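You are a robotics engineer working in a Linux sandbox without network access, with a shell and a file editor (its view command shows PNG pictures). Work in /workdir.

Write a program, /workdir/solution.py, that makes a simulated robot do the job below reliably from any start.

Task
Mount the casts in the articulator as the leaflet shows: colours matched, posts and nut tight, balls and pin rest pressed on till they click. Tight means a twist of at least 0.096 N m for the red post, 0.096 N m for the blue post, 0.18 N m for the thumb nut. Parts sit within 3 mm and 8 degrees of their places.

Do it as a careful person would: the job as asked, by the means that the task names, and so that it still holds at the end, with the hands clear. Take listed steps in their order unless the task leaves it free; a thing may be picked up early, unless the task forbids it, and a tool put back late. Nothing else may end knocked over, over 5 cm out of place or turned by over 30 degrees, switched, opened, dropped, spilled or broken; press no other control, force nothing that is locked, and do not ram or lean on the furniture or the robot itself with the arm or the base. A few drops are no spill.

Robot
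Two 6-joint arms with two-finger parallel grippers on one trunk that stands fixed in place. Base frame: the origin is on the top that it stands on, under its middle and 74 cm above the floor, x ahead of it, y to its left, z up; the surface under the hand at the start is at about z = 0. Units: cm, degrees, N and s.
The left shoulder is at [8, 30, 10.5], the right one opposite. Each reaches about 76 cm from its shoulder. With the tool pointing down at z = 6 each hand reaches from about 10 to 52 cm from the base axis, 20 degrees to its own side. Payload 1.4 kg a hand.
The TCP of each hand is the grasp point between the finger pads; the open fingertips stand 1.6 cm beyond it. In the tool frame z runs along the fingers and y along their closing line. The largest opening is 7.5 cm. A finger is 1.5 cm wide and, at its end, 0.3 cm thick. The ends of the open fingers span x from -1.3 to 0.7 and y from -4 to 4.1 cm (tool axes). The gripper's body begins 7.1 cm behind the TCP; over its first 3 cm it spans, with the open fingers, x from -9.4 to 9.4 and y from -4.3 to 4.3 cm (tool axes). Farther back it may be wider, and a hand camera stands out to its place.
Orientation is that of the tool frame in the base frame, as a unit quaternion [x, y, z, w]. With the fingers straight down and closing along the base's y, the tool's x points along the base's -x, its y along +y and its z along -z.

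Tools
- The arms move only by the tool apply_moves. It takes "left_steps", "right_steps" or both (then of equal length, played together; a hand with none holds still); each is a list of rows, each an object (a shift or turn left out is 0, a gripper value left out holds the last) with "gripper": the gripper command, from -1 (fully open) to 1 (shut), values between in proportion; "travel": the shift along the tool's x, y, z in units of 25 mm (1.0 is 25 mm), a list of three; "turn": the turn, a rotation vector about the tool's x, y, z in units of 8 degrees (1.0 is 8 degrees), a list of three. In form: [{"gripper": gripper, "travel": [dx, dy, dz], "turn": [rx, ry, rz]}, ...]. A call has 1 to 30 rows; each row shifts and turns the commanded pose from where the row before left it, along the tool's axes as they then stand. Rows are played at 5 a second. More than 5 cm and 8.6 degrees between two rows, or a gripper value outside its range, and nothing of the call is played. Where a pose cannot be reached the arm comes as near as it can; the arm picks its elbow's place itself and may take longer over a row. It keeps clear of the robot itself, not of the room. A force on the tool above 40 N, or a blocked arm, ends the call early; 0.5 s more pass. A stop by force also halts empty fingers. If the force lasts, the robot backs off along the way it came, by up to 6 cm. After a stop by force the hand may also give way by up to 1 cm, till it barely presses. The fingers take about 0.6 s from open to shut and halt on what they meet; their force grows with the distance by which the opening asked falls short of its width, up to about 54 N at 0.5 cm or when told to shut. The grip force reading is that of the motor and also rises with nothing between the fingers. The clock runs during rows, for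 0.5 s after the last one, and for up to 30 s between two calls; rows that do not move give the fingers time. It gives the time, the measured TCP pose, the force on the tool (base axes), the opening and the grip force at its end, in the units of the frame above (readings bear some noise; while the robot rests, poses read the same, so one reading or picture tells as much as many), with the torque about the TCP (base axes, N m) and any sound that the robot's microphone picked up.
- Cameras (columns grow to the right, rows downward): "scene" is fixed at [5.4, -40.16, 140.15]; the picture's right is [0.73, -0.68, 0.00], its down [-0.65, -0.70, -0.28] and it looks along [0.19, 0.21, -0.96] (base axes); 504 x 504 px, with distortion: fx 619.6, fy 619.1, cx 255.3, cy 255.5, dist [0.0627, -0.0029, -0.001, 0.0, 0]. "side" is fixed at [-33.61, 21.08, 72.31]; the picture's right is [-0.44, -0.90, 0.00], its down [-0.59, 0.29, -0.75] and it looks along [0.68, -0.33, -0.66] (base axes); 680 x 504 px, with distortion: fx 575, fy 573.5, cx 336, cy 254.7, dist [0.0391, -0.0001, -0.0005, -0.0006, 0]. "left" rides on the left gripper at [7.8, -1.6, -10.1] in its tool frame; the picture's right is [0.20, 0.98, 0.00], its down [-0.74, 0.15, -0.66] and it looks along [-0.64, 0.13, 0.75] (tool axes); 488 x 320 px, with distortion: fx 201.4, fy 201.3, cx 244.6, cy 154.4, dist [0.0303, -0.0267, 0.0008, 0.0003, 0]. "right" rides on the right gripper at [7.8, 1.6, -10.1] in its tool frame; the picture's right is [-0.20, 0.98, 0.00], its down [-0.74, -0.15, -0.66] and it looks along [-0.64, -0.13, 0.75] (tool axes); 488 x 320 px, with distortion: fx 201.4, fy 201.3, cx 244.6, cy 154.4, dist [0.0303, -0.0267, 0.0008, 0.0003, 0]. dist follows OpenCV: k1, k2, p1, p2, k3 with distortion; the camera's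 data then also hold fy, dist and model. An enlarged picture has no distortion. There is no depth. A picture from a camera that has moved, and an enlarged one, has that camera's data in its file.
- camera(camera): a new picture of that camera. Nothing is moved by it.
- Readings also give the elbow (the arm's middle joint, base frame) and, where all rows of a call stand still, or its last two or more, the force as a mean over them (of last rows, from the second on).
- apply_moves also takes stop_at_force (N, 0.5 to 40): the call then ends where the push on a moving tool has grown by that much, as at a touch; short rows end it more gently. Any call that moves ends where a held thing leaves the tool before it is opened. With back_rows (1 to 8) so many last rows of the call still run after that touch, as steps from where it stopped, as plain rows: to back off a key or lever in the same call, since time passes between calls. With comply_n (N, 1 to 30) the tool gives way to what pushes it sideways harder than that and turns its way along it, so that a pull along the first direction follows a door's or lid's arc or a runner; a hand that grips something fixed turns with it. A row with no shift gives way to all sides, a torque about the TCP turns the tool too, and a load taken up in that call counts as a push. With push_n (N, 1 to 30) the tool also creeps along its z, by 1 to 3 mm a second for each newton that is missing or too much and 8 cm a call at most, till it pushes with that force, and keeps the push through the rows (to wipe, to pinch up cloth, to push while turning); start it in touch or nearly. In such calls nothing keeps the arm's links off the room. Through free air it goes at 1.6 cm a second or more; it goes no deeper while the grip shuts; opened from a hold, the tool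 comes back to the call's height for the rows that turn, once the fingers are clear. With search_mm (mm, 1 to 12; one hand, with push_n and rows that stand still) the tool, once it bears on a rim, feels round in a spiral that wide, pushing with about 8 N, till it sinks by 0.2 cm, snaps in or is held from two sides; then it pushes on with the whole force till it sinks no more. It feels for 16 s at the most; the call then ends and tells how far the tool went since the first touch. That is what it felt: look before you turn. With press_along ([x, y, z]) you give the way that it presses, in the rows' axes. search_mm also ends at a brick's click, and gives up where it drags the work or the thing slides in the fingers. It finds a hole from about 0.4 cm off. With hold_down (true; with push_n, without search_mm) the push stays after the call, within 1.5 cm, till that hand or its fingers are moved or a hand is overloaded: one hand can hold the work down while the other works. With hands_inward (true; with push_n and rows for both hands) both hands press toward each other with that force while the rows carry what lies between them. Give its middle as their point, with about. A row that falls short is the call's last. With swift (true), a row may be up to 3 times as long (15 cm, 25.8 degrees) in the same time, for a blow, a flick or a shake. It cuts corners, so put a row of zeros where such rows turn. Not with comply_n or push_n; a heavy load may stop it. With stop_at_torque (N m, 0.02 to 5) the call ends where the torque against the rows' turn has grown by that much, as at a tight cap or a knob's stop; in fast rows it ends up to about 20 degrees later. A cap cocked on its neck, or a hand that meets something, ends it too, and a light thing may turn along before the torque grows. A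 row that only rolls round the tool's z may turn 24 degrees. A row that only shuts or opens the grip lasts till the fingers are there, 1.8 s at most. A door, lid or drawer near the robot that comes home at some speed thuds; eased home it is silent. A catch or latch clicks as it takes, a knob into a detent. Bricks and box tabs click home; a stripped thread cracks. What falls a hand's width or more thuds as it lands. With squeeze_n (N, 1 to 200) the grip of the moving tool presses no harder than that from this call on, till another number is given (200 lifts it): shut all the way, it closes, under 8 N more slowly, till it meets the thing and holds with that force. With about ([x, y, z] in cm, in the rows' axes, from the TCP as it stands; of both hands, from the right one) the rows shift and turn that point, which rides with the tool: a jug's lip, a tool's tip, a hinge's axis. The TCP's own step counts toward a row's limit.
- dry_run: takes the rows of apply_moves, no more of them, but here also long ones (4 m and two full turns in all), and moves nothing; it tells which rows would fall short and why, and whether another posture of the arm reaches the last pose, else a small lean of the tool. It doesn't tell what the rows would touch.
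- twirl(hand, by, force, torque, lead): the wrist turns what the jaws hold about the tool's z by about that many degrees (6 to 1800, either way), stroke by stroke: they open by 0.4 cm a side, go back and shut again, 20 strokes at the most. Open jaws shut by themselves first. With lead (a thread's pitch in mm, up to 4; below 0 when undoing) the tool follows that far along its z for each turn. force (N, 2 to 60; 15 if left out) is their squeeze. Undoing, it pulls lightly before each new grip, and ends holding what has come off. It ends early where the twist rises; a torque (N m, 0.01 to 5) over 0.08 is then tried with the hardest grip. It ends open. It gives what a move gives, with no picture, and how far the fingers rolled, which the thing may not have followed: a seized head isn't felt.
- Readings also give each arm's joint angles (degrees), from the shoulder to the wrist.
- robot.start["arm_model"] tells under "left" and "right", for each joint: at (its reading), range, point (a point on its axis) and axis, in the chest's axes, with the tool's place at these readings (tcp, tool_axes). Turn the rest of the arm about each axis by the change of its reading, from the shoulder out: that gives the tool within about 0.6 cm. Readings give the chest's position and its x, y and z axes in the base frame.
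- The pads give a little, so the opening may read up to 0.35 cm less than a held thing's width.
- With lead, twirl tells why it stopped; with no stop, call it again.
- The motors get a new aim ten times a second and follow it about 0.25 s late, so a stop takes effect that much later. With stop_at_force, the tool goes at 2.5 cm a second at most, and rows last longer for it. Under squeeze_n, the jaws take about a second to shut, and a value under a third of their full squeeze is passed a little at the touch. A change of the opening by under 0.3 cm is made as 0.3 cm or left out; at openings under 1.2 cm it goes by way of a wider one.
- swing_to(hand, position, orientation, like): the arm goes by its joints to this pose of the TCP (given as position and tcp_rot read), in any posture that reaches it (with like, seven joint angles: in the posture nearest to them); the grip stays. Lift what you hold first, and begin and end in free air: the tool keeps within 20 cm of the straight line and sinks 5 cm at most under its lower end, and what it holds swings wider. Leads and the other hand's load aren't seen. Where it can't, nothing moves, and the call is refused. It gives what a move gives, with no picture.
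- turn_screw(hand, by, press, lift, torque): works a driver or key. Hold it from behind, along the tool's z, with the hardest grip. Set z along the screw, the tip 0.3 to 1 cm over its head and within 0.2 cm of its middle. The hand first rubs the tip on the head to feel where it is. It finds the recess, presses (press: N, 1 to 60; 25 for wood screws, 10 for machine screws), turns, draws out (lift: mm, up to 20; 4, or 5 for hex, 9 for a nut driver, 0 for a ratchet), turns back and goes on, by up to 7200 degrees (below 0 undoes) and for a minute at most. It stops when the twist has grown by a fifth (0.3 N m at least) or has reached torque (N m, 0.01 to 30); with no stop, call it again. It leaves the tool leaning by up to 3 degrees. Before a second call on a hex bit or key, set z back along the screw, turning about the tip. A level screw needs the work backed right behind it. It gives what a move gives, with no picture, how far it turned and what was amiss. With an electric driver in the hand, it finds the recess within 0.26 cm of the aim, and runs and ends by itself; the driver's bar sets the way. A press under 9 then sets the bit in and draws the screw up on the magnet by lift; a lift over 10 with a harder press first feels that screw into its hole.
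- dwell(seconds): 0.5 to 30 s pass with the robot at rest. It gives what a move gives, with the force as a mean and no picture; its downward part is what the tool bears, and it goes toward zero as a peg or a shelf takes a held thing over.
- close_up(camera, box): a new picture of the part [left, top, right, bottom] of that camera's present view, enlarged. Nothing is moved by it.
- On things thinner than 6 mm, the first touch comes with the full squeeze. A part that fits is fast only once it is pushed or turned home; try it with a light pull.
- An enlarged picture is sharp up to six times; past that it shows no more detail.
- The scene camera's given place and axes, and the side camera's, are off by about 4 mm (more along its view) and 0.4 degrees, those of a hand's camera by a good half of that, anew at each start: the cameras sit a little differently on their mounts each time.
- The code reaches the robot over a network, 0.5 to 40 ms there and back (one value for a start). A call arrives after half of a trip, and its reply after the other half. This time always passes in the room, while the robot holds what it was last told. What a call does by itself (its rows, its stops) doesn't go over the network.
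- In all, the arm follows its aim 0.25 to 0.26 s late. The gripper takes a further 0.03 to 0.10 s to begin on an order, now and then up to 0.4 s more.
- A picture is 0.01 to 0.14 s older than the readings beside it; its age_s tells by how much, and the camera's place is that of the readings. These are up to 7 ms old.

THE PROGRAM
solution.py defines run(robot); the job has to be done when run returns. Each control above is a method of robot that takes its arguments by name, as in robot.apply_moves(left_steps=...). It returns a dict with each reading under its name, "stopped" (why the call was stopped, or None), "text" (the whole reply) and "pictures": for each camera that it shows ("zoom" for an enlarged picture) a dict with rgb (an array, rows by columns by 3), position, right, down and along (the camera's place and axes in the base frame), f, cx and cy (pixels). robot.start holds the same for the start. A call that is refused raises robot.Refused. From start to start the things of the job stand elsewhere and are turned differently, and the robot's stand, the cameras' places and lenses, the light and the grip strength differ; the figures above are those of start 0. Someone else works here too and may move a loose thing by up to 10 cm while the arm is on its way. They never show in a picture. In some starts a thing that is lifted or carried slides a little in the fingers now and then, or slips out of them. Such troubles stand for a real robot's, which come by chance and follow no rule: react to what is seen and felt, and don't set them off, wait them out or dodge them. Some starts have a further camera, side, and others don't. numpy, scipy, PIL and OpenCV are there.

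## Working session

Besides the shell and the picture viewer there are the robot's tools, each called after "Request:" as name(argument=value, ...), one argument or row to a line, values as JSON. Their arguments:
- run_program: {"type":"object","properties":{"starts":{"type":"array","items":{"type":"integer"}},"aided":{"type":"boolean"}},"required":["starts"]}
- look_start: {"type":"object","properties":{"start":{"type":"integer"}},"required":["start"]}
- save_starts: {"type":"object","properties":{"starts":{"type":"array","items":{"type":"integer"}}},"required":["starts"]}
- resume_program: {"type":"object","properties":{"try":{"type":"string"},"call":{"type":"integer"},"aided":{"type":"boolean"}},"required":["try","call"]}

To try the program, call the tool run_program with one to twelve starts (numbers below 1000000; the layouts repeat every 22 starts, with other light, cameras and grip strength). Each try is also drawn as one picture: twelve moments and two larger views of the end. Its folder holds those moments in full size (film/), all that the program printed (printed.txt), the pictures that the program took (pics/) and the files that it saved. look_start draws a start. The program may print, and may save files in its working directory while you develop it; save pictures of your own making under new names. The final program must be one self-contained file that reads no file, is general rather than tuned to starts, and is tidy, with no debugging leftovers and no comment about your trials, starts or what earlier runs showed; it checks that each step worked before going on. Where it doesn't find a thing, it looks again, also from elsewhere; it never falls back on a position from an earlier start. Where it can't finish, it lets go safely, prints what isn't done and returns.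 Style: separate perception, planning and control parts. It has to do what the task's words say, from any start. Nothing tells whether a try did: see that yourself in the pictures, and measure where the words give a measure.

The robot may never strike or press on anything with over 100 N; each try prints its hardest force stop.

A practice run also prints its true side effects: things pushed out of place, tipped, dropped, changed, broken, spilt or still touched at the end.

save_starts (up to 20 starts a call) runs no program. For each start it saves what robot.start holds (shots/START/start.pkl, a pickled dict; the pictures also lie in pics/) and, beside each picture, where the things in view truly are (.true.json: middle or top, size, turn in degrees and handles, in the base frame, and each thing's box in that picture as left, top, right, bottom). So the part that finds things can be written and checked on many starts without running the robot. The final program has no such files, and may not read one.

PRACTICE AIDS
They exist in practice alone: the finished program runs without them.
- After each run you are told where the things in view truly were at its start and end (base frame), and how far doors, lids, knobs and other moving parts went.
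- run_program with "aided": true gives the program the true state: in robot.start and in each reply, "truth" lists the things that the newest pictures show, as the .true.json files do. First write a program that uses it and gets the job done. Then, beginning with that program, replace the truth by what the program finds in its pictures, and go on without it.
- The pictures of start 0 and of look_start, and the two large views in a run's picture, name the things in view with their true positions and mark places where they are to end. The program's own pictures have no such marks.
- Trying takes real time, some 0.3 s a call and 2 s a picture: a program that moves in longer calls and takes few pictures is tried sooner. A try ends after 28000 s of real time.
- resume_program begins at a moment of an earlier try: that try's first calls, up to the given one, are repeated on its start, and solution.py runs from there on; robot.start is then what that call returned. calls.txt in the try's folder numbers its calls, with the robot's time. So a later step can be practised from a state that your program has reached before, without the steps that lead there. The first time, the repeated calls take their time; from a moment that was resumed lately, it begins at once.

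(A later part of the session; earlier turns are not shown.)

```bash
cd /workdir; cat src/g_arm.py src/h_skills.py
```

```text
# ======================================================================================
# Control: moving one arm
# ======================================================================================

FRICTION = np.array([0.15, 0.33, 0.33, 0.33, 0.22, 0.18]) * DEG
STIFFNESS = np.array([80, 80, 80, 10, 10, 10]) * 100.0


class Trouble(Exception):
    """A step that did not work out."""


class Unseen(Trouble):
    """A thing is not where it was believed to be."""

    def __init__(self, name):
        super().__init__(f"the {name} is not where it was")
        self.name = name


def rows_between(A, B, shift=4.8, turn=8.4 * DEG):
    """Rows of apply_moves that take the commanded pose from A to B."""
    distance, angle = gap(A, B)
    way = between(A, B, np.linspace(0, 1, int(max(distance / shift, angle / turn)) + 2))
    return [{"travel": (s[:3] / 2.5).tolist(), "turn": (s[3:] / (8 * DEG)).tolist()}
            for s in step_of(inverse(way[:-1]) @ way[1:])]


class Arm:
    """Moves one hand to true poses, in spite of the errors of its readings and of friction."""

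    def __init__(self, robot, side, belief, eyes):
        self.robot, self.side, self.belief, self.eyes = robot, side, belief, eyes
        self.hand = belief.hands[side]
        self.chain, self.reading = self.hand.chain, robot.start
        self.aim, self.droop = reading_pose(robot.start, side), np.zeros(6)
        self.aim_known = False

    @property
    def pose(self):
        return self.hand.pose

    @property
    def opening(self):
        return self.reading[f"{self.side}_grip_width"]

    @property
    def force(self):
        return np.array(self.reading.get(f"{self.side}_mean force", self.reading[f"{self.side}_contact_force"]))

    @property
    def twist(self):
        """The torque about the upright that works against a clockwise turn, with the joints' friction in it."""
        return self.reading[f"{self.side}_wrist_torque"][2]

    def call(self, control, **arguments):
        try:
            self.reading = getattr(self.robot, control)(**arguments)
        except self.robot.Refused as refusal:
            self.lose_aim()
            raise Trouble(f"the robot refused a move: {refusal}") from refusal
        for side in SIDES:
            self.belief.follow(side, self.reading)
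            self.eyes.openings[side] = self.reading[f"{side}_grip_width"]
        if self.reading["stopped"] or "out of reach" in self.reading["text"]:
            self.lose_aim()
        if "left the tool" in (self.reading["stopped"] or ""):
            raise Trouble(f"a part slipped out of the {self.side} hand")
        short = re.search(r"short by ([\d.]+) cm and ([\d.]+) deg", self.reading["text"])
        if short and ("would meet" in self.reading["text"] or float(short[1]) > 1 or float(short[2]) > 4):
            raise Trouble(f"the {self.side} arm fell {short[0]}rees")
        return self.reading

    def lose_aim(self):
        """After a stop or a control that moves by itself, the commanded pose is only roughly known."""
        self.aim, self.aim_known = self.chain.forward(self.hand.joints + self.droop), False

    def regain_aim(self):
        if not self.aim_known:
            self.aim = self.chain.forward(self.chain.within(self.hand.joints + self.droop))
            with contextlib.suppress(Trouble):
                self.call("swing_to", hand=self.side, position=self.aim[:3, 3].tolist(),
                          orientation=Rotation.from_matrix(self.aim[:3, :3]).as_quat().tolist(),
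                          like=self.reading[f"{self.side}_joint angles"])
                self.aim_known = not self.reading["stopped"]

    def command(self, postures, gripper=None, **options):
        """Command these postures one after the other; tells whether all of them were played."""
        aims = [self.aim, *self.chain.forward(self.chain.within(np.array(postures)))]
        rows = [(row, b) for a, b in zip(aims, aims[1:]) for row in rows_between(a, b)]
        for first in range(0, len(rows), 30):
            steps = [row if gripper is None else dict(row, gripper=gripper) for row, _ in rows[first:first + 30]]
            self.aim = aims[-1]
            if self.call("apply_moves", **{f"{self.side}_steps": steps}, **options)["stopped"]:
                return False
        return True

    def _postures(self, way):
        """The postures for true poses that lead on from here in small steps."""
        postures, slack = self.hand.joints_for(way)
        if slack.min() < -5 * DEG or np.abs(np.diff(postures, axis=0, prepend=[self.hand.joints])).max() > 25 * DEG:
            raise Trouble(f"the {self.side} arm does not reach there")
        return postures

    def _lead(self, goal):
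        """The readings at which the joints are truly at goal, and how far the command must lead them."""
        way = goal - self.hand.joints - self.hand.play
        goal = goal - np.clip(self.hand.play - 5 * way, -self.hand.PLAY, self.hand.PLAY)
        return goal, self.droop + np.clip(2.3 * (goal - self.hand.joints), -FRICTION, FRICTION)

    def travel(self, route, opening=None):
        """Follow a route of postures through free air."""
        self.regain_aim()
        way = np.vstack([route[:1]] + [joint_way(a, b, 0.5)[1:] for a, b in zip(route, route[1:])])
        poses = self.chain.forward(way)
        steps = step_of(inverse(poses[:-1]) @ poses[1:])
        effort = np.r_[0, np.cumsum(np.maximum(norm(steps[:, :3]) / 4.2, norm(steps[:, 3:]) / (7.6 * DEG)) + 1e-6)]
        paces = np.convolve(np.ones(int(effort[-1]) + 1), (0.3, 0.4, 0.3))
        marks = np.cumsum(paces) * effort[-1] / paces.sum()
        postures = np.array([np.interp(marks, effort, column) for column in way.T]).T
        lead = self.droop + np.clip(np.diff(postures, axis=0, prepend=way[:1]), -FRICTION, FRICTION)
        if not self.command(postures + lead, None if opening is None else gripper_value(opening)):
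            raise Trouble(f"the {self.side} arm was stopped on its way: {self.reading['stopped']}")

    def glide(self, T, pace=1.0, learn=True, **options):
        """Move straight to the true pose T, by pace cm a row at most."""
        distance, angle = gap(self.pose, T)
        count = int(max(distance / pace, angle / (4 * DEG))) + 1
        way = self._postures(between(self.pose, T, np.arange(1, count + 1) / count))
        goal, lead = self._lead(way[-1])
        done = self.command(way + (goal - way[-1]) + lead, **options)
        if done and learn:
            self.droop += 0.45 * np.clip(goal - self.hand.joints, -0.6 * DEG, 0.6 * DEG)
        return done

    def _give(self, joints, at, force):
        """How far the command must lie beyond postures for a point of the tool to push down with a force."""
        return -force * self.chain.rates(joints + self.hand.joint_errors(joints), at)[..., 2, :] / STIFFNESS

    def trace(self, way, push=0.0, **options):
        """Follow true poses that lie a row apart, pushing down with a force."""
        postures = self._postures(way)
        lead = self.droop + np.clip(2 * np.diff(postures, axis=0), -FRICTION, FRICTION)
        return self.command(postures[1:] + lead + self._give(postures[1:], (0, 0, 0), push), **options)

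    def bear_down(self, T, at, force):
        """Aim at the true pose T, and so far beyond it that a point of the tool pushes down with that force."""
        joints = self.hand.joints_for(T)[0]
        return self.command([joints + self.droop + self._give(joints, at, force)] * 2)

    def settle(self, T, at=(0, 0, 0), within=(0.06, 0.15), tries=5, pace=1.0):
        """Glide till a point of the tool is where T puts it, within a level and an upright tolerance."""
        for _ in range(tries):
            miss = point(T, at) - point(self.pose, at)
            if norm(miss[:2]) < within[0] and abs(miss[2]) < within[1] and gap(self.pose, T)[1] < 0.8 * DEG:
                return True
            if not self.glide(T, pace):
                raise Trouble(f"the {self.side} hand met something: {self.reading['stopped']}")
        return False

    def fingers(self, opening, **options):
        return self.call("apply_moves", **{f"{self.side}_steps": [{"gripper": gripper_value(opening)}]}, **options)


def gripper_value(opening):
    return float(np.clip(1 - 2 * opening / FULL_OPENING, -1, 1))
# ======================================================================================
# Control: taking, placing, screwing and pressing
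# ======================================================================================

PITCH = 0.1
UNWIND, WRIST_FRICTION = 75 * DEG, 0.08
LOOKOUT_SPOTS = np.array([(20, 8), (38, 10), (30, 32), (8, 10), (55, 15), (55, 40), (25, 52), (-2, 14)], float)
TIP = (-0.25, 0, 1.6)
PECKS = 0.14 * np.array([(0, 0), (0, 0), (1, 0), (-1, 0), (0, 1), (0, -1), (2, 0), (-2, 0), (1, 1), (-1, -1), (1, -1), (-1, 1)])


class Bench:
    """The robot at its table, with the skills that the job is made of."""

    def __init__(self, robot):
        self.belief = Belief()
        for side in SIDES:
            chain = Chain(robot.start["arm_model"][side], np.array(robot.start["chest position"]))
            self.belief.add_hand(side, chain, robot.start)
        self.eyes = Eyes(robot, self.belief)
        self.finder = Finder(self.belief, self.eyes)
        self.planner = Planner(self.belief, self.eyes)
        self.arms = {side: Arm(robot, side, self.belief, self.eyes) for side in SIDES}
        self.calibrated, self.turned, self.leg = set(), {}, None

    def go(self, arm, joints, opening=None):
        if joints is None:
            raise Trouble(f"the {arm.side} arm does not reach there")
        arm.travel(self.planner.route(arm.side, joints, max(arm.opening, opening or 0)), opening)
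        for name in self.planner.held(arm.side):
            self.loosen_in_hand(name, (0.02, 0.005, 0.02), (0.1, 0.5, 0.1))

    def park(self, arm, posture):
        if norm(arm.hand.joints - posture) > 5 * DEG:
            self.go(arm, posture)

    def use(self, side):
        """Get one arm ready for work: the other one out of its way, and its own errors measured."""
        arm = self.arms[side]
        self.park(self.arms[SIDES[side == "left"]], self.planner.parking)
        self.planner.working = side
        if side not in self.calibrated and self.belief.known(["base"]):
            self.calibrate(arm)
        return arm

    def calibrate(self, arm):
        for roll in (0, 60, -60):
            joints = self.planner.viewpoint(arm.side, point(self.belief.pose("base"), SHAPES["base"].centre), roll)
            if joints is not None:
                self.go(arm, joints, FULL_OPENING)
                if not self.eyes.look(arm.side, ["base"])["base"].good and not roll:
                    raise Unseen("base")
        self.calibrated.add(arm.side)

    def lookouts(self):
        """Move the arms from one posture to the next; yields the camera that each one gives a new view."""
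        yield "scene"
        if self.planner.working:
            yield self.planner.working
        for posture in PARKINGS[:2]:
            for arm in self.arms.values():
                self.park(arm, posture)
            yield "scene"
        for arm in self.arms.values():
            self.park(arm, PARKINGS[0] + np.eye(6)[0] * 45 * DEG)
            yield "scene"
            self.park(arm, PARKINGS[0])
        for side in SIDES:
            for x, y in LOOKOUT_SPOTS * (1, 1 if side == "left" else -1):
                arm = self.use(side)
                joints = self.planner.viewpoint(side, np.array([x, y, 0.0]), 0, 18)
                if joints is not None:
                    self.go(arm, joints)
                    yield side

    def find(self, names):
        """Search for things till all are found but for mere scenery."""
        for name in names:
            self.belief.lose(name)
        for camera in self.lookouts():
            names = self.finder.search(camera, names)
            if not set(names) - set(SCENERY[1:]):
                return
        if set(names) - set(SCENERY):
            raise Trouble(f"not found: {', '.join(names)}")

    def loosen_in_hand(self, name, shift, turn):
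        """Allow for a slide of a held part, given along the tool's axes."""
        back = adjoint(inverse(self.belief.frames[name].pose))
        self.belief.loosen(name, back @ spread(shift, turn) @ back.T)

    def sight(self, arm, name):
        """Look at a part that is to be taken; where it does not plainly match, search the hand's whole view for it."""
        fit, T = self.eyes.look(arm.side, [name])[name], self.belief.pose(name)
        if fit.match < SURE_MATCH and self.belief.frames[name].parent is None:
            if self.finder.search(arm.side, [name]):
                self.rest_on_table(name, T, T)
                fit = self.eyes.look(arm.side, [name])[name]
            elif min(norm(self.belief.pose(name)[:3, 3] - T[:3, 3]) + 5 * gap(self.belief.pose(name), T @ turn)[1] for turn in alike(name, T)) > 2:
                raise Trouble(f"the {name} lies otherwise than was thought")
            else:
                return
        if not fit.good:
            raise Unseen(name)

    def reach_for(self, arm, name, grip, lift):
        """Bring the open fingers around a part, looking at it on the way."""
        def aim(height=0.0):
            return shifted(grip.on(self.belief.pose(name)), height * Z)

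        over = self.corners(name)[:, 2].max() - carry(aim(), PAD)[:, 2].min()
        above = self.planner.eased(arm.side, aim(over + 2.5))
        aside = None if above is None else self.planner.aside(arm.side, above, grip.opening)
        if aside is not None:
            self.go(arm, aside, grip.opening)
            self.eyes.look(arm.side, [name])
        self.go(arm, self.planner.eased(arm.side, aim(over + 2.5)), grip.opening)
        self.sight(arm, name)
        arm.glide(aim(max(min(lift, over + 0.4), 0.6)), 1.5)
        self.eyes.look(arm.side, [name])
        arm.settle(aim(), within=(0.12, 0.1))
        self.eyes.look(arm.side, [name])
        arm.settle(aim(), within=(0.15, 0.12))

    def take(self, arm, step, grip):
        name = step.name
        lift = step.lift if self.belief.frames[name].parent else 1.5
        if self.belief.frames[name].parent == "base":
            lift = step.entry + 0.7
        self.reach_for(arm, name, grip, lift)
        arm.fingers(0, squeeze_n=step.squeeze)
        if abs(arm.opening - grip.width) > grip.spare / 2:
            raise Trouble(f"the fingers missed the {name}")
        self.belief.hang(name, arm.side)
        self.loosen_in_hand(name, (0.04, 0.15, 0.03), (1.5, 0.7, 3.0))
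        if grip.skew:
            self.belief.put(name, arm.side, inverse(grip.pose), spread(0.1, abs(grip.skew) / DEG / 3))
        arm.glide(shifted(arm.pose, lift * Z))
        self.eyes.look(arm.side, [name])

    def tool_for(self, name, T):
        """Where the hand has to be for the part that it holds to be at T."""
        return T @ inverse(self.belief.frames[name].pose)

    def watch(self, arm, name, onto, wide=False):
        """Look at a held part and at what it goes onto."""
        foot = self.belief.pose(name)[:3, 3]
        around = foot + level(circle(10.0 if wide else 3.0), -min(foot[2], 5.0 if wide else 1.5))
        return self.eyes.look(arm.side, [name, *onto], np.vstack([self.corners(name), around]))

    def corners(self, name):
        return carry(self.belief.pose(name), SHAPES[name].corners)

    def hold_at(self, arm, name, T, within=0.06, tries=3):
        return arm.settle(self.tool_for(name, T), self.belief.frames[name].pose[:3, 3], (within, 0.15), tries)

    def line_up(self, arm, name, onto, goal, height):
        """Hold a part that high over its goal, till the cameras agree."""
        for attempt in range(4):
            self.hold_at(arm, name, shifted(goal(), height * Z))
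            self.watch(arm, name, onto)
            if attempt == 0:
                self.eyes.look("scene", [name, *onto], np.vstack([self.corners(name), self.corners("base")]))
            miss = step_of(inverse(goal()) @ self.belief.pose(name))
            if norm(miss[:2]) < 0.08 and norm(miss[3:]) < 1.2 * DEG:
                return

    def height(self, name, goal):
        return self.belief.pose(name)[2, 3] - goal()[2, 3]

    def sink(self, arm, step, goal, aside):
        """Lower a part under a light push till it stops; returns its height then."""
        name, stalls = step.name, 0
        height = self.height(name, goal)
        while height > step.rest + 0.1:
            inside = height < step.entry - 0.3
            here = (self.belief.pose(name)[:3, 3] - goal()[:3, 3]) * (1, 1, 0)
            stride = (0.5 if stalls else 1.5) if inside else max(height - step.entry, 0) + 0.5
            target = (here / 2 if inside else aside) + max(height - stride, step.rest - 0.3) * Z
            arm.glide(self.tool_for(name, shifted(goal(), target)), 0.3, learn=False)
            self.loosen_in_hand(name, 0.02, 0.5)
            self.watch(arm, name, step.onto)
            before, height = height, self.height(name, goal)
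            stalls = stalls + 1 if height > before - 0.1 else 0
            held_up = height > target[2] + 0.3 and abs(height - step.entry) < 0.2
            if held_up or stalls > (2 if inside and height > step.rest + step.falls else 0):
                break
        return height

    def lower(self, arm, step, goal):
        """Line a held part up over its goal and lower it; where it lands on a rim, try around that spot."""
        name = step.name
        self.go(arm, self.planner.eased(arm.side, self.tool_for(name, shifted(goal(), (step.entry + 2.5) * Z))))
        fits = self.watch(arm, name, step.onto, wide=True)
        if not any(fits[n].good for n in fits if self.belief.root(n) is None and n in self.finder.family("base")):
            raise Unseen("base")
        arm.glide(self.tool_for(name, shifted(goal(), (step.entry + 0.7) * Z)))
        self.watch(arm, name, step.onto, wide=True)
        for peck in PECKS:
            away = unit((goal()[:3, 3] - self.belief.pose(f"{arm.side} camera")[:3, 3]) * (1, 1, 0))
            aside = peck[0] * away + peck[1] * np.cross(Z, away)
            self.line_up(arm, name, step.onto, lambda: shifted(goal(), aside), step.entry + 0.3)
            height = self.sink(arm, step, goal, aside)
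            if height < step.rest + step.falls:
                return
            if abs(height - step.entry) < 0.3:
                self.correct_height(name, "base", step.entry - 0.05 - height)
            arm.glide(shifted(arm.pose, (step.entry + 0.4 - height) * Z), learn=False)
        raise Trouble(f"the {name} does not go on")

    def set_down(self, arm, name, T):
        """Stand or lay a held part on the table."""
        self.go(arm, self.planner.eased(arm.side, self.tool_for(name, shifted(T, 2.0 * Z))))
        self.watch(arm, name, ())
        self.hold_at(arm, name, shifted(T, 0.8 * Z), 0.2, 2)
        for depth in (0.3, 0.7, 1.1):
            arm.glide(self.tool_for(name, shifted(T, -depth * Z)), 0.3, learn=False)
            if self.height(name, lambda: T) > 0.3 - depth:
                break
        self.correct_height(name, None, -self.height(name, lambda: T))

    def correct_height(self, name, support, by):
        """Take in that a held part, which bears on something, is so much higher than was believed."""
        T, slope = self.belief.relative(name, support)[0], np.r_[self.belief.pose(name)[2, :3], 0, 0, 0]
        self.belief.absorb([(name, support, shifted(T, by * Z), np.outer(slope, slope) / 0.1 ** 2, np.zeros(6))])

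    def let_go(self, arm, name, grip, parent, T):
        """Open the fingers, so that the part comes to rest at the height and the lean of the pose T."""
        belief = self.belief
        arm.fingers(grip.opening)
        belief.hang(name, parent)
        fall = max(belief.pose(name)[2, 3] - T[2, 3], 0)
        belief.frames[name].pose = shifted(belief.frames[name].pose, -fall * Z)
        belief.loosen(name, spread((0.1, 0.1, 0.06 + fall / 2), (1.5, 1.5, 2.0 * (name not in ROUND_PARTS))))
        self.rise(arm, self.corners(name)[:, 2].max() - carry(arm.pose, PAD)[:, 2].min() + 1.0)

    def rise(self, arm, height):
        joints = self.planner.eased(arm.side, shifted(arm.pose, height * Z))
        arm.glide(shifted(arm.pose, height * Z) if joints is None else arm.hand.true_pose(joints))

    def seat(self, step):
        """Where a part belongs: on what it goes onto, as that truly stands."""
        base, under = self.belief.pose("base"), step.onto[0]
        foot = np.add(step.seat, step.entry * Z)
        astray = point(self.belief.pose(under) @ inverse(SEATS[under]), foot) - point(base, foot)
        if under in ROUND_PARTS:
            astray = point(self.belief.pose(under), (0, 0, foot[2] - SEATS[under][2, 3])) - point(base, foot)
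        return shifted(base @ SEATS[step.name], astray * (1, 1, 0))

    def rest_on_table(self, name, T, like):
        """Believe a part to be about at T, with the height and the lean of the pose like."""
        T = pose((*T[:2, 3], like[2, 3]), rot(yaw_of(T @ inverse(like)) * Z) @ like[:3, :3])
        self.belief.put(name, None, T, spread(0.01, 0.1))
        self.belief.stir(name, 0.3, 3)

    def leave(self, name, leg):
        """Put a held part down on the table."""
        arm = self.use(leg.side)
        self.set_down(arm, name, leg.goal)
        self.let_go(arm, name, leg.grip, None, leg.goal)
        self.rest_on_table(name, self.belief.pose(name), leg.goal)
        self.eyes.look(arm.side, [name])

    def slide_base(self, leg):
        arm = self.use(leg.side)
        self.reach_for(arm, "base", leg.grip, 1.5)
        arm.fingers(0, squeeze_n=40)
        self.belief.hang("base", arm.side)
        try:
            arm.settle(self.tool_for("base", shifted(leg.goal, 0.1 * Z)), within=(0.4, 0.4), tries=2, pace=0.5)
        finally:
            self.let_go(arm, "base", leg.grip, None, leg.goal)
            self.rest_on_table("base", self.belief.pose("base"), leg.goal)
            self.eyes.look(arm.side, ["base"])

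    def fetch(self, step):
        """Get a part into a grip in which it can go to its seat."""
        for _ in range(4):
            self.leg = leg = self.planner.next_leg(step, self.seat(step))
            self.take(self.use(leg.side), step, leg.grip)
            if leg.last:
                return
            self.leave(step.name, leg)
        raise Trouble(f"no good grip on the {step.name}")

    def place(self, step):
        """Put the held part on its seat, and make sure that it is there."""
        name, arm = step.name, self.use(self.leg.side)
        turn = flat_pose(0, 0, yaw_of(inverse(self.seat(step)) @ self.leg.goal))
        if name not in ROUND_PARTS:
            turn = min(alike(name, np.eye(4)), key=lambda one: gap(one, turn)[1])
        self.lower(arm, step, lambda: self.seat(step) @ turn)
        self.let_go(arm, name, self.leg.grip, "base", shifted(self.seat(step), step.rest * Z))
        self.check_seated(arm.side, step)

    def astray(self, step):
        """How far a part is off its seat: sideways, in height and by its turn."""
        T = inverse(self.seat(step)) @ self.belief.pose(step.name)
        turns = [flat_pose(0, 0, yaw_of(T))] if step.name in ROUND_PARTS else alike(step.name, T)
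        return norm(T[:2, 3]), T[2, 3], min(gap(T, turn)[1] for turn in turns)

    def check_seated(self, camera, step):
        name = step.name
        fit = self.eyes.look(camera, [name, *step.onto], self.corners(name))[name]
        aside, height, turn = self.astray(step)
        if fit.match < 0.3:
            raise Unseen(name)
        if aside > 0.4 or height > step.rest + 0.4 or turn > 8 * DEG:
            raise Trouble(f"the {name} does not sit right")
        self.bed_in(step, step.rest)

    def bed_in(self, step, height):
        """Take in that a part stands upright over its seat, at this height."""
        T = shifted(self.seat(step), height * Z)
        T = T @ flat_pose(0, 0, yaw_of(inverse(T) @ self.belief.pose(step.name)))
        self.belief.insist(step.name, "base", inverse(self.belief.pose("base")) @ T, 0.08, (0.7, 0.7, 90))

    def thread(self, step):
        """The pose of a part on its thread, with the base's axes."""
        return pose(self.belief.pose(step.name)[:3, 3], self.belief.pose("base")[:3, :3])

    def stroke(self, arm, step, grip, angle, squeeze, push=0.0, back=0.0):
        """Grip a part, turn it clockwise and then back a little, let go and return; gives the twist met."""
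        name, frame = step.name, self.thread(step)

        def turn(start, end, sunk, push=0.0):
            angles = np.linspace(start, end, int(abs(end - start) / (8 * DEG)) + 2)
            way = frame @ pose(np.outer(angles * PITCH / TURN + sunk, -Z), rot(np.outer(angles, -Z))) @ grip.pose
            if not arm.trace(way, push):
                raise Trouble(f"the hand was stopped while it turned the {name}")

        arm.fingers(0, squeeze_n=squeeze)
        if abs(arm.opening - grip.width) > 0.6:
            raise Unseen(name)
        turn(0, angle, 0.08, push)
        twist = arm.twist
        if back:
            turn(angle, angle - back, 0.08)
        self.turned[name] += angle - back
        arm.fingers(grip.opening)
        turn(angle - back, 0, -0.02)
        self.belief.loosen(name, spread((0.02, 0.02, 0.08), (0.2, 0.2, 0)))
        self.belief.stir("base", 0.05, 0.5)
        self.watch(arm, name, step.onto)
        self.bed_in(step, step.rest * max(1 - self.turned[name] / (step.turns * TURN), 0))
        arm.settle(self.thread(step) @ grip.pose, within=(0.15, 0.15), tries=2)
        return twist

    def screw(self, step):
        """Run a part down its thread, then turn it with the hardest grip till the twist has risen enough twice.

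        The nut drags the loose stack round with it: a turn back undoes that, and a push keeps it from coming back.
        """
        name, on_stack = step.name, step.onto[0] != "base"
        way = self.planner.somehow(lambda: self.planner.sweep(name, self.thread(step), SCREW_GRIPS[name]))
        if way is None:
            raise Trouble(f"no hand can turn the {name}")
        side, grip, reach = way
        arm = self.use(side)
        self.reach_for(arm, name, replace(grip, pose=inverse(self.belief.pose(name)) @ self.thread(step) @ grip.pose), 0.6)
        run = (step.turns - 0.5) * TURN - self.turned.setdefault(name, 0.0)
        count = int(np.ceil(run / reach))
        free = [self.stroke(arm, step, grip, run / count, 20, back=min(UNWIND, run / count) * (on_stack and k == count - 1))
                for k in range(count)]
        friction, tight = np.median(free or [WRIST_FRICTION]), 0
        while tight < 2 and self.turned[name] < (step.turns + 3) * TURN:
            twist = self.stroke(arm, step, grip, min(reach, 50 * DEG) if tight else reach, 200, 8.0 * on_stack)
            tight += twist - friction > step.twist
        self.rise(arm, self.corners(name)[:, 2].max() - carry(arm.pose, PAD)[:, 2].min() + 1.0)
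        if not tight:
            self.turned[name] = (step.turns - 1) * TURN
            raise Trouble(f"the {name} does not get tight")

    def press(self, step):
        """Press a part down with the fingertips, harder and harder till it clicks."""
        name = step.name
        way = self.planner.somehow(lambda: self.planner.approach(name, PRESSES[name]))
        if way is None:
            raise Trouble(f"no hand can press the {name}")
        side, grip = way
        arm = self.use(side)

        def aim(height):
            return shifted(self.belief.pose(name) @ grip.pose, height * Z)

        self.go(arm, self.planner.eased(side, aim(2.5)), grip.opening)
        self.eyes.look(side, [name, *step.onto], self.corners(name))
        for height in (0.5, 0.3):
            arm.settle(aim(height), TIP, (0.1, 0.15), 3)
            self.eyes.look(side, [name, *step.onto], self.corners(name))
        clicked = False
        for force in range(0, 37, 4):
            went = arm.bear_down(aim(-0.2), TIP, force)
            clicked = "heard" in arm.reading and bool(arm.reading["heard"])
            if clicked or not went:
                break
        arm.regain_aim()
        self.rise(arm, 2.5)
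        if not clicked:
            raise Trouble(f"the {name} did not click")
        self.belief.loosen(name, spread((0, 0, 0.3), 0))
        self.bed_in(step, 0)
```

```bash
cd /workdir; cat src/i_job.py src/f_steps.py src/f_planner.py
```

```text
# ======================================================================================
# The job
# ======================================================================================

ATTEMPTS = 7


class Job:
    """Goes through the leaflet's steps, and gets over what goes wrong in each."""

    def __init__(self, robot):
        self.bench = Bench(robot)
        self.belief, self.placed, self.done = self.bench.belief, set(), []

    def survey(self):
        bench = self.bench
        lost = bench.finder.search("scene", [name for name in SHAPES if name not in IN_BOARD])
        for arm in bench.arms.values():
            bench.park(arm, PARKINGS[0])
        bench.find(lost)

    def make_room(self):
        leg = self.bench.planner.room_for_posts()
        if leg:
            with contextlib.suppress(Trouble):
                self.bench.slide_base(leg)

    def keep_track(self):
        """Find again whatever has been moved or lost."""
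        loose = [n for n in SHAPES if self.belief.frames[n].parent is None]
        known = self.belief.known(loose)
        lost = self.bench.finder.gone(known) + [n for n in loose if n not in known and n not in SCENERY]
        if lost:
            self.bench.find(lost)

    def attempt(self, step):
        bench = self.bench
        self.keep_track()
        if step.name not in self.placed:
            if self.belief.root(step.name) is None:
                bench.fetch(step)
            bench.place(step)
            self.placed.add(step.name)
        if step.turns:
            bench.screw(step)
        if step.pressed:
            bench.press(step)

    def recover(self, step, trouble, regrip):
        """Get the hand clear, find out where the part is, and put it down if it needs a new grip."""
        bench, name = self.bench, step.name
        arm = bench.arms[bench.planner.working or "left"]
        arm.call("dwell", seconds=0.5)
        held = self.belief.root(name) == arm.side
        aside, height, _ = bench.astray(step)
        if held and arm.opening > bench.leg.grip.width - 0.7:
            bench.rise(arm, max(step.entry + 1 - height, 1) if aside < 1.5 else 1)
            if regrip or not bench.leg.last:
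                self.put_away(name)
        else:
            arm.fingers(min(max(arm.opening, 1) + 1.3, FULL_OPENING))
            bench.rise(arm, 3)
            if held:
                self.find_dropped(step, arm, aside < 0.6)
        if isinstance(trouble, Unseen):
            self.relocate(trouble.name)

    def put_away(self, name):
        bench = self.bench
        legs = bench.planner.put_away(bench.leg.side, name, bench.leg.grip)
        if legs:
            bench.leave(name, legs[0])

    def find_dropped(self, step, arm, over_seat):
        """A part that slipped out right over its seat may have gone on by itself."""
        bench, name = self.bench, step.name
        if over_seat:
            self.belief.put(name, "base", pose(np.add(step.seat, step.rest * Z)), spread((0.2, 0.2, 0.3), 3))
            bench.check_seated(arm.side, step)
            self.placed.add(name)
        else:
            self.belief.lose(name)

    def relocate(self, name):
        """Search for a thing; one that stood in the board may have been moved with that."""
        self.placed.discard(name)
        if self.belief.frames[name].parent == "board":
            self.bench.find(["board"])
            if self.bench.eyes.look("scene", [name])[name].match > 0.35:
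                return
        self.bench.find([name])

    def do(self, step):
        trouble = None
        for attempt in range(ATTEMPTS):
            self.bench.planner.restless = 0.7 * max(attempt - 1, 0)
            try:
                if trouble:
                    self.recover(step, trouble, regrip=attempt % 2 == 0)
                self.attempt(step)
                self.done.append(step.name)
                return
            except Trouble as new:
                trouble = new
        with contextlib.suppress(Trouble):
            self.recover(step, Trouble(), regrip=True)
        raise trouble

    def withdraw(self):
        for arm in self.bench.arms.values():
            with contextlib.suppress(Trouble):
                self.bench.park(arm, PARKINGS[0])


def run(robot):
    job = Job(robot)
    try:
        job.survey()
        job.make_room()
        for step in STEPS:
            job.do(step)
    except Trouble as trouble:
        print(f"Stopped: {trouble}. Not done: {', '.join(step.name for step in STEPS if step.name not in job.done)}.")
    job.withdraw()
# ======================================================================================
# Planning: the leaflet's steps
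# ======================================================================================


@dataclass
class Step:
    """How one part goes on. Its seat is given in the base's frame, and the heights count from there.

    The part first meets what it goes onto at the height entry, and sinks to the height rest;
    it may be let go so much higher as it falls by itself. One that is screwed goes on by so many
    turns, till it bears the twist (N m).
    """
    name: str
    seat: tuple
    onto: tuple
    entry: float
    rest: float = 0.0
    falls: float = 0.25
    lift: float = 1.5
    squeeze: float = 20.0
    pressed: bool = False
    turns: int = 0
    twist: float = 0.0


STEPS = [
    Step("blue post", (5.5, 5.8, 1.5), ("base",), 1.2, 0.42, lift=2.0, squeeze=25, turns=4, twist=0.096),
    Step("red post", (-5.5, 5.8, 1.5), ("base",), 1.2, 0.42, lift=2.0, squeeze=25, turns=4, twist=0.096),
    Step("beam", (0, 5.8, 8.3), ("base", "red post", "blue post"), 2.0, squeeze=30),
    Step("blue ball", (5.5, 5.8, 9.3), ("blue post", "beam"), 1.0, 0.2, 0.55, squeeze=35, pressed=True),
    Step("red ball", (-5.5, 5.8, 9.3), ("red post", "beam"), 1.0, 0.2, 0.55, squeeze=35, pressed=True),
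    Step("green plate", (0, 0, 1.5), ("base",), 0.6),
    Step("pin rest", (0, -6.8, 1.5), ("base",), 0.7, 0.2, pressed=True),
    Step("lower cast", (0, 0, 2.5), ("green plate",), 0.6),
    Step("wax bite", (0, 0.55, 5.8), ("lower cast",), 0.5, squeeze=4),
    Step("upper cast", (0, 0, 6.4), ("wax bite", "lower cast"), 0.7),
    Step("orange plate", (0, 0, 10.15), ("upper cast",), 0.6),
    Step("upper arm", (0, 0, 10.85), ("orange plate", "red ball", "blue ball"), 2.1, squeeze=40),
    Step("incisal pin", (0, -6.8, 2.7), ("upper arm",), 9.6, lift=3.5, squeeze=30),
    Step("thumb nut", (0, 0, 12.05), ("orange plate", "upper arm"), 1.15, 0.57, turns=6, twist=0.18),
]
SEATS = {"base": np.eye(4)} | {step.name: pose(step.seat) for step in STEPS}




# ======================================================================================
# Planning: grips and moves
# ======================================================================================

PAD = np.array([(x, 0, z) for z in np.arange(1.6, -1.6, -0.1) for x in np.arange(0.5, max(-1.5, -2.3 + 0.81 * z) - 0.01, -0.1)])


@dataclass
class Grip:
    """A pose of the tool in a part's frame, the part's width between the pads, and a penalty.

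    With a skew the hand comes turned about the upright, and the closing fingers turn the part.
    """
    pose: np.ndarray
    width: float
    cost: float = 0.0
    spare: float = 1.3
    skew: float = 0.0

    @property
    def opening(self):
        return min(self.width + self.spare, FULL_OPENING)

    def on(self, T):
        """Where the tool goes for this grip on a part at the pose T."""
        tool = T @ self.pose
        return turned(tool, rot(self.skew * Z), tool[:3, 3])


def grips_at(centre, heights, width, yaws=(0,), tilts=range(-50, 51, 10), cost=0.0):
    """Grips whose pads close on an upright line of a part, between two heights.

    At yaw 0 they close along the part's y. A tilt turns the tool about its closing line.
    """
    out = []
    for tilt in tilts:
        lean = DOWN @ rot(tilt * DEG * Y)
        pad = PAD @ lean.T
        lift = heights[0] - pad[:, 2].min()
        ahead = -pad[pad[:, 2] + lift < heights[1] + 0.01, 0].mean() if tilt else 0.0
        out += [Grip(flat_pose(*centre, yaw * DEG) @ pose((ahead, 0, lift), lean), width, cost) for yaw in yaws]
    return out


def side_grips(heights, width):
    """Grips on a round part that lies on its side, with the fingertips just clear of the table."""
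    out = []
    for tilt in (45, 50, 55, 60, 70, 80, 90, 100, 110, 120, 130, 135):
        for side in (1, -1):
            lean = DOWN @ rot(side * tilt * DEG * Y)
            pad = PAD @ lean.T
            ahead = -side * (width / 2 - 0.2 - (-side * pad[:, 0]).max())
            touching = pad[np.abs(pad[:, 0] + ahead) < 0.1, 2]
            lift = max(np.mean(heights) - touching.mean(), (heights[0] - pad[:, 2].min()) if tilt < 90 else -np.inf)
            out.append(Grip(pose((ahead, 0, lift), lean), width, 0.3))
    return out


def tip_presses(centre, radius):
    """Poses in which the nearly shut fingertips bear on a ball, or with radius 0 on a flat top."""
    out = []
    for tilt in range(-20, 21, 5):
        lean = DOWN @ rot(tilt * DEG * Y)
        tip = (-0.25 - 0.75 * np.sign(tilt) * (radius == 0), 0, 1.6 + 0.9 * radius)
        out.append(Grip(pose(centre - lean @ tip, lean), 0.0, abs(tilt) / 10, 0.6))
    return out


def both_ways(*yaws):
    return [yaw + half for yaw in yaws for half in (0, 180)]


def cast_grips(heights):
    slanted = [g for s in (-1, 1) for g in grips_at((-0.51 * s, 0.14), heights, 6.5, both_ways(52 * s), cost=0.5)]
    return grips_at((0, 0), heights, 5.6, both_ways(0)) + grips_at((0, 1.4), heights, 6.65, both_ways(90), cost=0.5) + slanted


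ANY_YAW = range(0, 360, 15)
GRIPS = {
    "base": grips_at((0, 0.5), (0.5, 1.5), 6.4, both_ways(90)) + grips_at((0, -4), (0.5, 1.5), 6.4, both_ways(90), cost=0.5),
    "red post": grips_at((0, 0), (4.2, 6.7), 1.8, tilts=range(-70, 71, 10)) + side_grips((4.2, 6.7), 1.8),
    "beam": grips_at((0, 0), (0.15, 1.0), 2.2),
    "red ball": grips_at((0, 0), (0.25, 1.3), 1.8) + side_grips((0.15, 1.3), 1.8),
    "green plate": grips_at((0, 0), (0.2, 1.0), 5.6, ANY_YAW),
    "pin rest": grips_at((0, 0), (0.25, 1.2), 3.0),
    "lower cast": cast_grips((0.9, 2.3)),
    "wax bite": grips_at((0, -0.2), (0.15, 1.0), 5.1, both_ways(0)) + grips_at((0, 0.9), (0.15, 1.0), 6.6, both_ways(90), cost=0.5),
    "upper cast": cast_grips((2.0, 3.7)),
    "upper arm": grips_at((0, 2.6), (0.45, 1.2), 2.4, both_ways(90)),
    "incisal pin": grips_at((0, 0), (10.0, 11.6), 1.4, tilts=range(-70, 71, 10)) + side_grips((10.0, 11.6), 1.4),
    "thumb nut": grips_at((0, 0), (0.3, 1.6), 2.8),
}
GRIPS.update({"blue post": GRIPS["red post"], "blue ball": GRIPS["red ball"], "orange plate": GRIPS["green plate"]})
OFF_CENTRE_GRIPS = {
    "base": grips_at((0, 0.5), (0.5, 1.5), 6.4, both_ways(90)) + grips_at((0, -4), (0.5, 1.5), 6.4, both_ways(90), cost=0.5),
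    "upper arm": [g for x in (-2.7, 2.7) for g in grips_at((x, 5.78), (0.45, 1.2), 2.4, both_ways(0))],
    "beam": [g for x in (-3.5, 3.5) for g in grips_at((x, 0), (0.15, 1.0), 2.2)],
}
SCREW_GRIPS = {name: grips_at((0, 0), heights, width, tilts=(0, 5, -5, 10, -10, 20, -20, 30, -30, 40, -40, 50, -50)) for name, heights, width in (
    ("red post", (4.2, 6.7), 1.8), ("blue post", (4.2, 6.7), 1.8), ("thumb nut", (0.3, 1.6), 2.8))}
PRESSES = {"red ball": tip_presses(1.88 * Z, 0.7), "blue ball": tip_presses(1.88 * Z, 0.7), "pin rest": tip_presses(1.2 * Z, 0)}


def alike(name, T):
    """The turns about its own z that leave a part at the pose T as it is; on its side, y ends level."""
    if name not in ROUND_PARTS:
        yaws = np.array([0, np.pi][:1 + (name == "beam")])
    elif lies(T):
        yaws = np.arctan2(T[2, 1], T[2, 0]) + np.array([0, np.pi])
    else:
        yaws = np.array(ANY_YAW) * DEG - yaw_of(T)
    return pose(rotation=rot(yaws[:, None] * Z))


def solid_box(solid, margin):
    """The centre, half sizes and corner radius of a box around a solid."""
    halves = np.ptp(solid.corners, axis=0) / 2
    corners = np.abs(solid.corners - solid.centre)[:, :2]
    rounding = max(r for r in np.linspace(0, halves[:2].min(), 9)
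                   if norm(np.maximum(corners - halves[:2] + r, 0)).max() < r + 0.06)
    return solid.centre, halves + margin, rounding + margin


def box_balls(centre, halves, rounding):
    radius = max(halves.min(), 0.6)
    inner = np.maximum(halves - radius, 0)
    places = np.array(list(itertools.product(*(np.linspace(-h, h, int(np.ceil(h / radius)) + 1) for h in inner))))
    flat = np.maximum(np.abs(places[:, :2]) - halves[:2] + rounding, 0)
    excess = np.maximum(norm(flat) - max(rounding - radius, 0), 0) * (rounding > radius)
    places[:, :2] -= np.sign(places[:, :2]) * unit(flat) * excess[:, None]
    return np.c_[centre + places, np.full(len(places), radius)]


BOXES = {name: [solid_box(s, 0.4 * (name in SCENERY)) for s in shape.solids] for name, shape in SHAPES.items()}
BALLS = {name: np.vstack([box_balls(*box) for box in boxes]) for name, boxes in BOXES.items() if name not in SCENERY}


PARKINGS = np.array([(-15, -22, 106, 75, 90, 0), (-45, -22, 106, 75, 90, 0), (-60, 15, 80, 60, 90, 0)]) * DEG
CAUTIONS = 0.6, 0.1, -0.4
RELAY_COST = 3.0
SIGHT_LINE = np.linspace((7.8, 0, -10, 0), (3.8, 0, -2.5, 0), 6)


@dataclass
class Leg:
    """One carry: the hand, its grip, the pose to put the part in, and whether that is its seat."""
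    side: str
    grip: Grip
    goal: np.ndarray
    cost: float
    last: bool = False


class Planner:
    """Finds postures, routes and grips that keep clear of everything that is known."""

    def __init__(self, belief, eyes):
        self.belief, self.eyes, self.working = belief, eyes, None
        self.guards = {side: Guard(hand.chain, side) for side, hand in belief.hands.items()}
        self.obstacles = [(MAST_POSE @ pose(45 * Z), (2.6, 2.6, 45), 2.6), (pose(), (5.3, 5.3, 5), 5.3), (pose(), (4.3, 4.3, 11), 4.3)]
        self.caution, self.parking = CAUTIONS[0], PARKINGS[0]
        self.restless, self.random = 0.0, np.random.default_rng(0)

    def somehow(self, *plans):
        """What one of these ways of planning finds, as cautiously and with the idle arm as little aside as will do."""
        for self.caution, plan, self.parking in itertools.product(CAUTIONS, plans, PARKINGS):
            found = plan()
            if found is not None:
                return found
        self.caution, self.parking = CAUTIONS[0], PARKINGS[0]
        return None

    def held(self, side):
        return [n for n in SHAPES if self.belief.root(n) == side]

    def load(self, side):
        """Balls that fill what a hand holds, in tool axes."""
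        loads = [placed_balls(self.belief.frames[n].pose, BALLS[n]) for n in self.held(side)]
        return np.vstack(loads) if loads else None

    def room(self, side, moved=None, parked=False):
        """What one arm has to keep clear of, now or once the other is parked; moved gives other poses for some things."""
        poses = {n: self.belief.pose(n) for n in self.belief.known(SHAPES) if self.belief.root(n) is None}
        poses.update(moved or {})
        boxes = [(T @ pose(centre), halves, rounding) for n, T in poses.items() if T is not None
                 for centre, halves, rounding in BOXES[n]]
        for other, hand in self.belief.hands.items():
            boxes.append((pose(hand.chain.foot), (3.8, 10.3, 1.0), 0.5))
            if other != side:
                boxes.append((pose(hand.chain.foot + (0, 0, 7)), (5.5, 5.5, 8), 5.5))
                balls = arm_balls(hand, other, self.parking if parked else hand.joints, FULL_OPENING)
                boxes += [(pose(b[:3]), (b[3] + 4,) * 3, b[3] + 4) for b in balls[balls[:, 3] > 0.75][::2]]
        return Room(boxes + self.obstacles)

    def clearance(self, side, room, joints, opening, load=None, table=0.0):
        balls = arm_balls(self.belief.hands[side], side, joints, opening, load)
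        guard = self.guards[side].clearance(joints, opening) - self.caution - self.restless / 3
        return np.minimum(room.clearance(balls, table), guard)

    def route(self, side, goal, opening):
        """Postures that lead the arm, with what it holds, to the posture goal."""
        hand, room, load = self.belief.hands[side], self.room(side), self.load(side)
        if self.clearance(side, room, goal[None], opening, load)[0] < -0.5:
            raise Trouble(f"something is in the {side} arm's way")

        def draw(random):
            for reach in (0.15, 0.3, 0.5, 0.9, 1.3):
                low, high = np.minimum(hand.joints, goal) - reach, np.maximum(hand.joints, goal) + reach
                yield from hand.chain.within(random.uniform(low, high, (60, 6)), 3 * DEG)

        for margin in (2.5, 1.2):
            route = find_route(hand.joints, goal, lambda q: self.clearance(side, room, q, opening, load), draw, margin)
            if route is not None:
                return np.array(route)
        raise Trouble(f"the {side} arm finds no free way")

    def eased(self, side, T):
        """The posture for a pose, with the tool leaning outward as far as the wrist needs it."""
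        hand = self.belief.hands[side]
        axis = unit(np.cross(T[:3, 3] - hand.chain.foot, Z))
        joints, slack = hand.joints_for(np.array([turned(T, rot(a * DEG * axis), T[:3, 3]) for a in range(0, 50, 3)]))
        return joints[np.argmax(slack > 2 * DEG)] if slack.max() > 2 * DEG else None

    def tool_costs(self, side, tools, openings, room, lift):
        """How bad each pose of the tool is for a hand that comes to it from above; inf where it won't do."""
        hand = self.belief.hands[side]
        costs = np.full(len(tools), np.inf)
        use = np.flatnonzero(tools[:, 2, 2] < -0.2)
        if not len(use):
            return costs
        ways = [hand.joints_for(shifted(tools[use], height * Z)) for height in (0, lift)]
        slack = np.min([s for _, s in ways], 0)
        for opening in np.unique(openings[use][slack > 1.5 * DEG]):
            pick = np.flatnonzero((slack > 1.5 * DEG) & (openings[use] == opening))
            low, high = (q[pick] for q, _ in ways)
            free = self.clearance(side, room, low, opening, table=0.45)
            for share in (0.5, 1):
                still = free > 0.15
                if still.any():
                    free[still] = np.minimum(free[still], self.clearance(side, room, (low + share * (high - low))[still], opening))
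            hidden = (1 - room.clearance(placed_balls(tools[use[pick]], SIGHT_LINE), np.inf)).clip(0, 1.5)
            costs[use[pick]] = np.where(free > 0.15, 0.5 / free.clip(0.1) + 6 * DEG / slack[pick] + hidden, np.inf)
        return costs + np.arccos(-tools[:, 2, 2].clip(-1, 1)) / (40 * DEG)

    def grip_costs(self, side, name, grips, T, lift, among=None):
        """For each grip on a part at the pose T: how bad it is, and the best turn of it about the part."""
        turns = alike(name, T)
        among = np.arange(len(grips)) if among is None else np.flatnonzero(among)
        tools = T @ turns @ np.array([grips[k].pose for k in among])[:, None]
        openings = np.repeat([grips[k].opening for k in among], len(turns))
        costs = np.full((len(grips), len(turns)), np.inf)
        room = self.room(side, {name: T}, parked=True)
        costs[among] = self.tool_costs(side, tools.reshape(-1, 4, 4), openings, room, lift).reshape(len(among), -1)
        costs += self.restless * self.random.random(costs.shape[0])[:, None]
        return costs.min(1) + [g.cost / 2 for g in grips], turns[costs.argmin(1)]

    def viewpoint(self, side, target, roll, distance=10):
        """A free posture from which a hand's camera sees a point, with the tool rolled by that much."""
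        hand, room = self.belief.hands[side], self.room(side, parked=True)
        outward = np.arctan2(*(target - hand.chain.foot)[1::-1])
        for farther, lean in itertools.product((0, 4, 8, 14, 20), (10, 20, 30, 0, 40, 50, -10)):
            R = rot(outward * Z) @ rot(-lean * DEG * Y) @ DOWN @ rot(roll * DEG * Z)
            joints, slack = hand.joints_for(pose(target - R @ (2, 0, distance + farther), R))
            if slack > 3 * DEG and self.clearance(side, room, joints[None], FULL_OPENING)[0] > 4:
                return joints
        return None

    def aside(self, side, joints, opening):
        """A free posture like this one, but with the camera swung round the tool for a second view."""
        hand = self.belief.hands[side]
        rolls = np.outer(np.array([55, 45, 35]) * DEG, [1, -1]).ravel() * np.sign(hand.joints[5] - joints[5] + 1e-6)
        postures = joints + np.outer(rolls, np.eye(6)[5])
        free = self.clearance(side, self.room(side), postures, opening, self.load(side))
        fine = (free > 1.2) & (hand.chain.slack(postures) > 1.5 * DEG)
        return postures[fine.argmax()] if fine.any() else None

    def approach(self, name, grips):
        """The hand and the grip that come best to just over a part, or None."""
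        raised = [replace(g, pose=shifted(g.pose, 0.6 * Z)) for g in grips]
        ways = {side: self.grip_costs(side, name, raised, self.belief.pose(name), 0.5) for side in SIDES}
        side = min(SIDES, key=lambda s: ways[s][0].min() + self.change_cost(s))
        costs, turns = ways[side]
        k = costs.argmin()
        return (side, replace(grips[k], pose=turns[k] @ grips[k].pose)) if np.isfinite(costs[k]) else None

    def change_cost(self, side):
        return 0.0 if side == self.working else 0.5

    def sweep(self, name, T, grips):
        """The hand, the grip and the angle of the longest clockwise stroke that turns a part at T."""
        yaws = -np.arange(0, 720, 6) * DEG
        turns = pose(rotation=rot(yaws[:, None] * Z))
        strokes = []
        for side, grip in itertools.product(SIDES, grips):
            room = self.room(side, {name: T}, parked=True)
            costs = self.tool_costs(side, T @ turns[:60] @ grip.pose, np.full(60, grip.opening), room, 0.6)
            fine = np.tile(costs < 6, 2)
            for first in np.flatnonzero(fine[:60] & ~np.roll(fine, 1)[:60]):
                count = np.argmin(fine[first:])
                worth = min(count, 34) * (1 - 0.12 * (costs[(first + np.arange(count)) % 60].mean() + self.change_cost(side)))
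                first, count = first + max(count - 34, 0) // 2, min(count, 34)
                strokes.append((worth, side, replace(grip, pose=turns[first] @ grip.pose), (count - 1) * 6 * DEG))
        return max(strokes, key=lambda s: s[0])[1:] if strokes else None

    def handy_spots(self, name, sides, near):
        """A few free places on the table (x, y) for a part, where these hands reach well."""
        spots = grid_of([(14, -45), (52, 46)], 3.0)
        balls = np.c_[spots, np.full(len(spots), 1.0), np.full(len(spots), SHAPES[name].radius)][:, None]
        free = np.min([self.room(side, {name: None}, True).clearance(balls, np.inf) for side in sides], 0)
        awkward = np.mean([np.abs(norm(spots - self.belief.hands[side].chain.foot[:2]) - 34) for side in sides], 0)
        order = np.argsort(awkward - 2 * free + 0.05 * norm(spots - near[:2]))
        return spread_out(spots[order][free[order] > 2.5], 7, 5)

    def transfer(self, name, T, goal, lift, drop):
        """The first leg of a part's way from T to its goal: straight there, or to a rest on the table for a new grip."""
        grips = GRIPS[name]
        takes = {side: self.grip_costs(side, name, grips, T, lift) for side in SIDES}
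        gives = {side: self.grip_costs(side, name, grips, goal, drop) for side in SIDES}

        def leg(side, take, give, to):
            costs = take[0] + give[0]
            k = costs.argmin()
            grip = replace(grips[k], pose=take[1][k] @ grips[k].pose)
            return Leg(side, grip, to @ give[1][k] @ inverse(take[1][k]), costs[k], to is goal)

        plans = [[leg(side, takes[side], gives[side], goal)] for side in SIDES]

        def cost(plan):
            return sum(one.cost for one in plan) + RELAY_COST * (len(plan) - 1) + self.change_cost(plan[0].side)

        for first, second in sorted(itertools.product(SIDES, SIDES), key=lambda p: takes[p[0]][0].min() + gives[p[1]][0].min()):
            floor = takes[first][0].min() + gives[second][0].min() + RELAY_COST + 2
            for spot in self.handy_spots(name, (first, second), goal[:3, 3]):
                if min(map(cost, plans)) <= floor + 1:
                    break
                for rest in resting_poses(name, T, spot):
                    put = self.grip_costs(first, name, grips, rest, 1.5, np.isfinite(takes[first][0]))
                    if np.isfinite(put[0].min()):
                        again = self.grip_costs(second, name, grips, rest, 1.5, np.isfinite(gives[second][0]))
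                        plans.append([leg(first, takes[first], put, rest), leg(second, again, gives[second], goal)])
        best = min(plans, key=cost)
        return best[0] if np.isfinite(cost(best)) else None

    def put_away(self, side, name, grip):
        """Legs that take a part in this grip to handy places on the table, the best first."""
        T, room, legs = self.belief.pose(name), self.room(side, {name: None}, True), []
        unspun = flat_pose(0, 0, np.arctan2(grip.pose[0, 1], grip.pose[1, 1]) * (name in ROUND_PARTS))
        for spot in self.handy_spots(name, [side], T[:3, 3]):
            for rest in resting_poses(name, T, spot):
                rests = rest @ alike(name, rest) @ unspun
                costs = self.tool_costs(side, rests @ grip.pose, np.full(len(rests), grip.opening), room, 1.5)
                legs.append(Leg(side, grip, rests[costs.argmin()], costs.min()))
        return sorted((leg for leg in legs if np.isfinite(leg.cost)), key=lambda leg: leg.cost)

    def bring_nearer(self, name, T, goal, lift, drop):
        """A leg that takes a part, by whatever grip reaches it, to a place from where it can go on; or None."""
        grips = [replace(g, pose=turn @ g.pose, skew=skew * DEG, spare=g.spare + abs(skew) / 20, cost=g.cost + abs(skew) / 10)
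                 for turn in alike(name, T) for g in GRIPS[name] + OFF_CENTRE_GRIPS.get(name, [])
                 for skew in range(-30, 31, 10) if not skew or lies(T) or name not in ROUND_PARTS]
        tools, openings = np.array([g.on(T) for g in grips]), np.array([g.opening for g in grips])
        costs = np.array([self.tool_costs(side, tools, openings, self.room(side, parked=True), lift) for side in SIDES])
        costs += [g.cost + self.restless * self.random.random() for g in grips]
        best = zip(*np.unravel_index(np.argsort(costs, None)[:min(np.isfinite(costs).sum(), 3)], costs.shape))
        legs = (leg for hand, k in best for leg in self.put_away(SIDES[hand], name, grips[k])[:24:2])
        return next((leg for leg in legs if self.transfer(name, leg.goal, goal, 1.5, drop)), None)

    def room_for_posts(self):
        """Where a stud is too near an arm's foot to screw a post on: a leg that slides the base a little. Else None."""
        T, feet = self.belief.pose("base"), np.array([hand.chain.foot for hand in self.belief.hands.values()])

        def room_at(B):
            return norm(carry(B, np.array([step.seat for step in STEPS[:2]]))[:, None] - feet).min()

        if room_at(T) > 12.5:
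            return None
        middle, room = point(T, SHAPES["base"].centre), self.room("left", {"base": None}, True)
        goals = [shifted(turned(T, rot(yaw * DEG * Z), middle), shift)
                 for shift in level(np.vstack([circle(3.4)[::2], circle(2)[::5]]), 0) for yaw in range(-18, 19, 6)]
        for goal in sorted(goals, key=room_at, reverse=True)[:40]:
            if room.clearance(placed_balls(between(T, goal, (0.5, 1)), BALLS["base"]), np.inf).min() > 0.8:
                leg = self.somehow(lambda: self.transfer("base", T, goal, 1.5, 1.5))
                if leg and leg.last:
                    return leg
        return None

    def next_leg(self, step, seat):
        task = step.name, self.belief.pose(step.name), seat, step.lift, step.entry + 0.7
        leg = self.somehow(lambda: self.transfer(*task), lambda: self.bring_nearer(*task))
        if leg is None:
            raise Trouble(f"no hand can bring the {step.name} to its place")
        return leg


def spread_out(spots, apart, count):
    """The first few of the spots that lie this far apart."""
    out = []
    for spot in spots:
        if len(out) < count and all(norm(spot - other) >= apart for other in out):
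            out.append(spot)
    return out


def resting_poses(name, T, spot):
    """The poses in which a part that is now at T may be left at a spot on the table."""
    yaws = np.arange(0, 360, 45) * DEG
    standing = [flat_pose(*spot, yaw) for yaw in yaws[:1 if name in ROUND_PARTS else 4 if name == "beam" else 8]]
    lying = [lying_pose(name, *spot, yaw) for yaw in yaws]
    return lying if name == "incisal pin" else standing + lying * bool(lies(T) and name in ROUND_PARTS)
```

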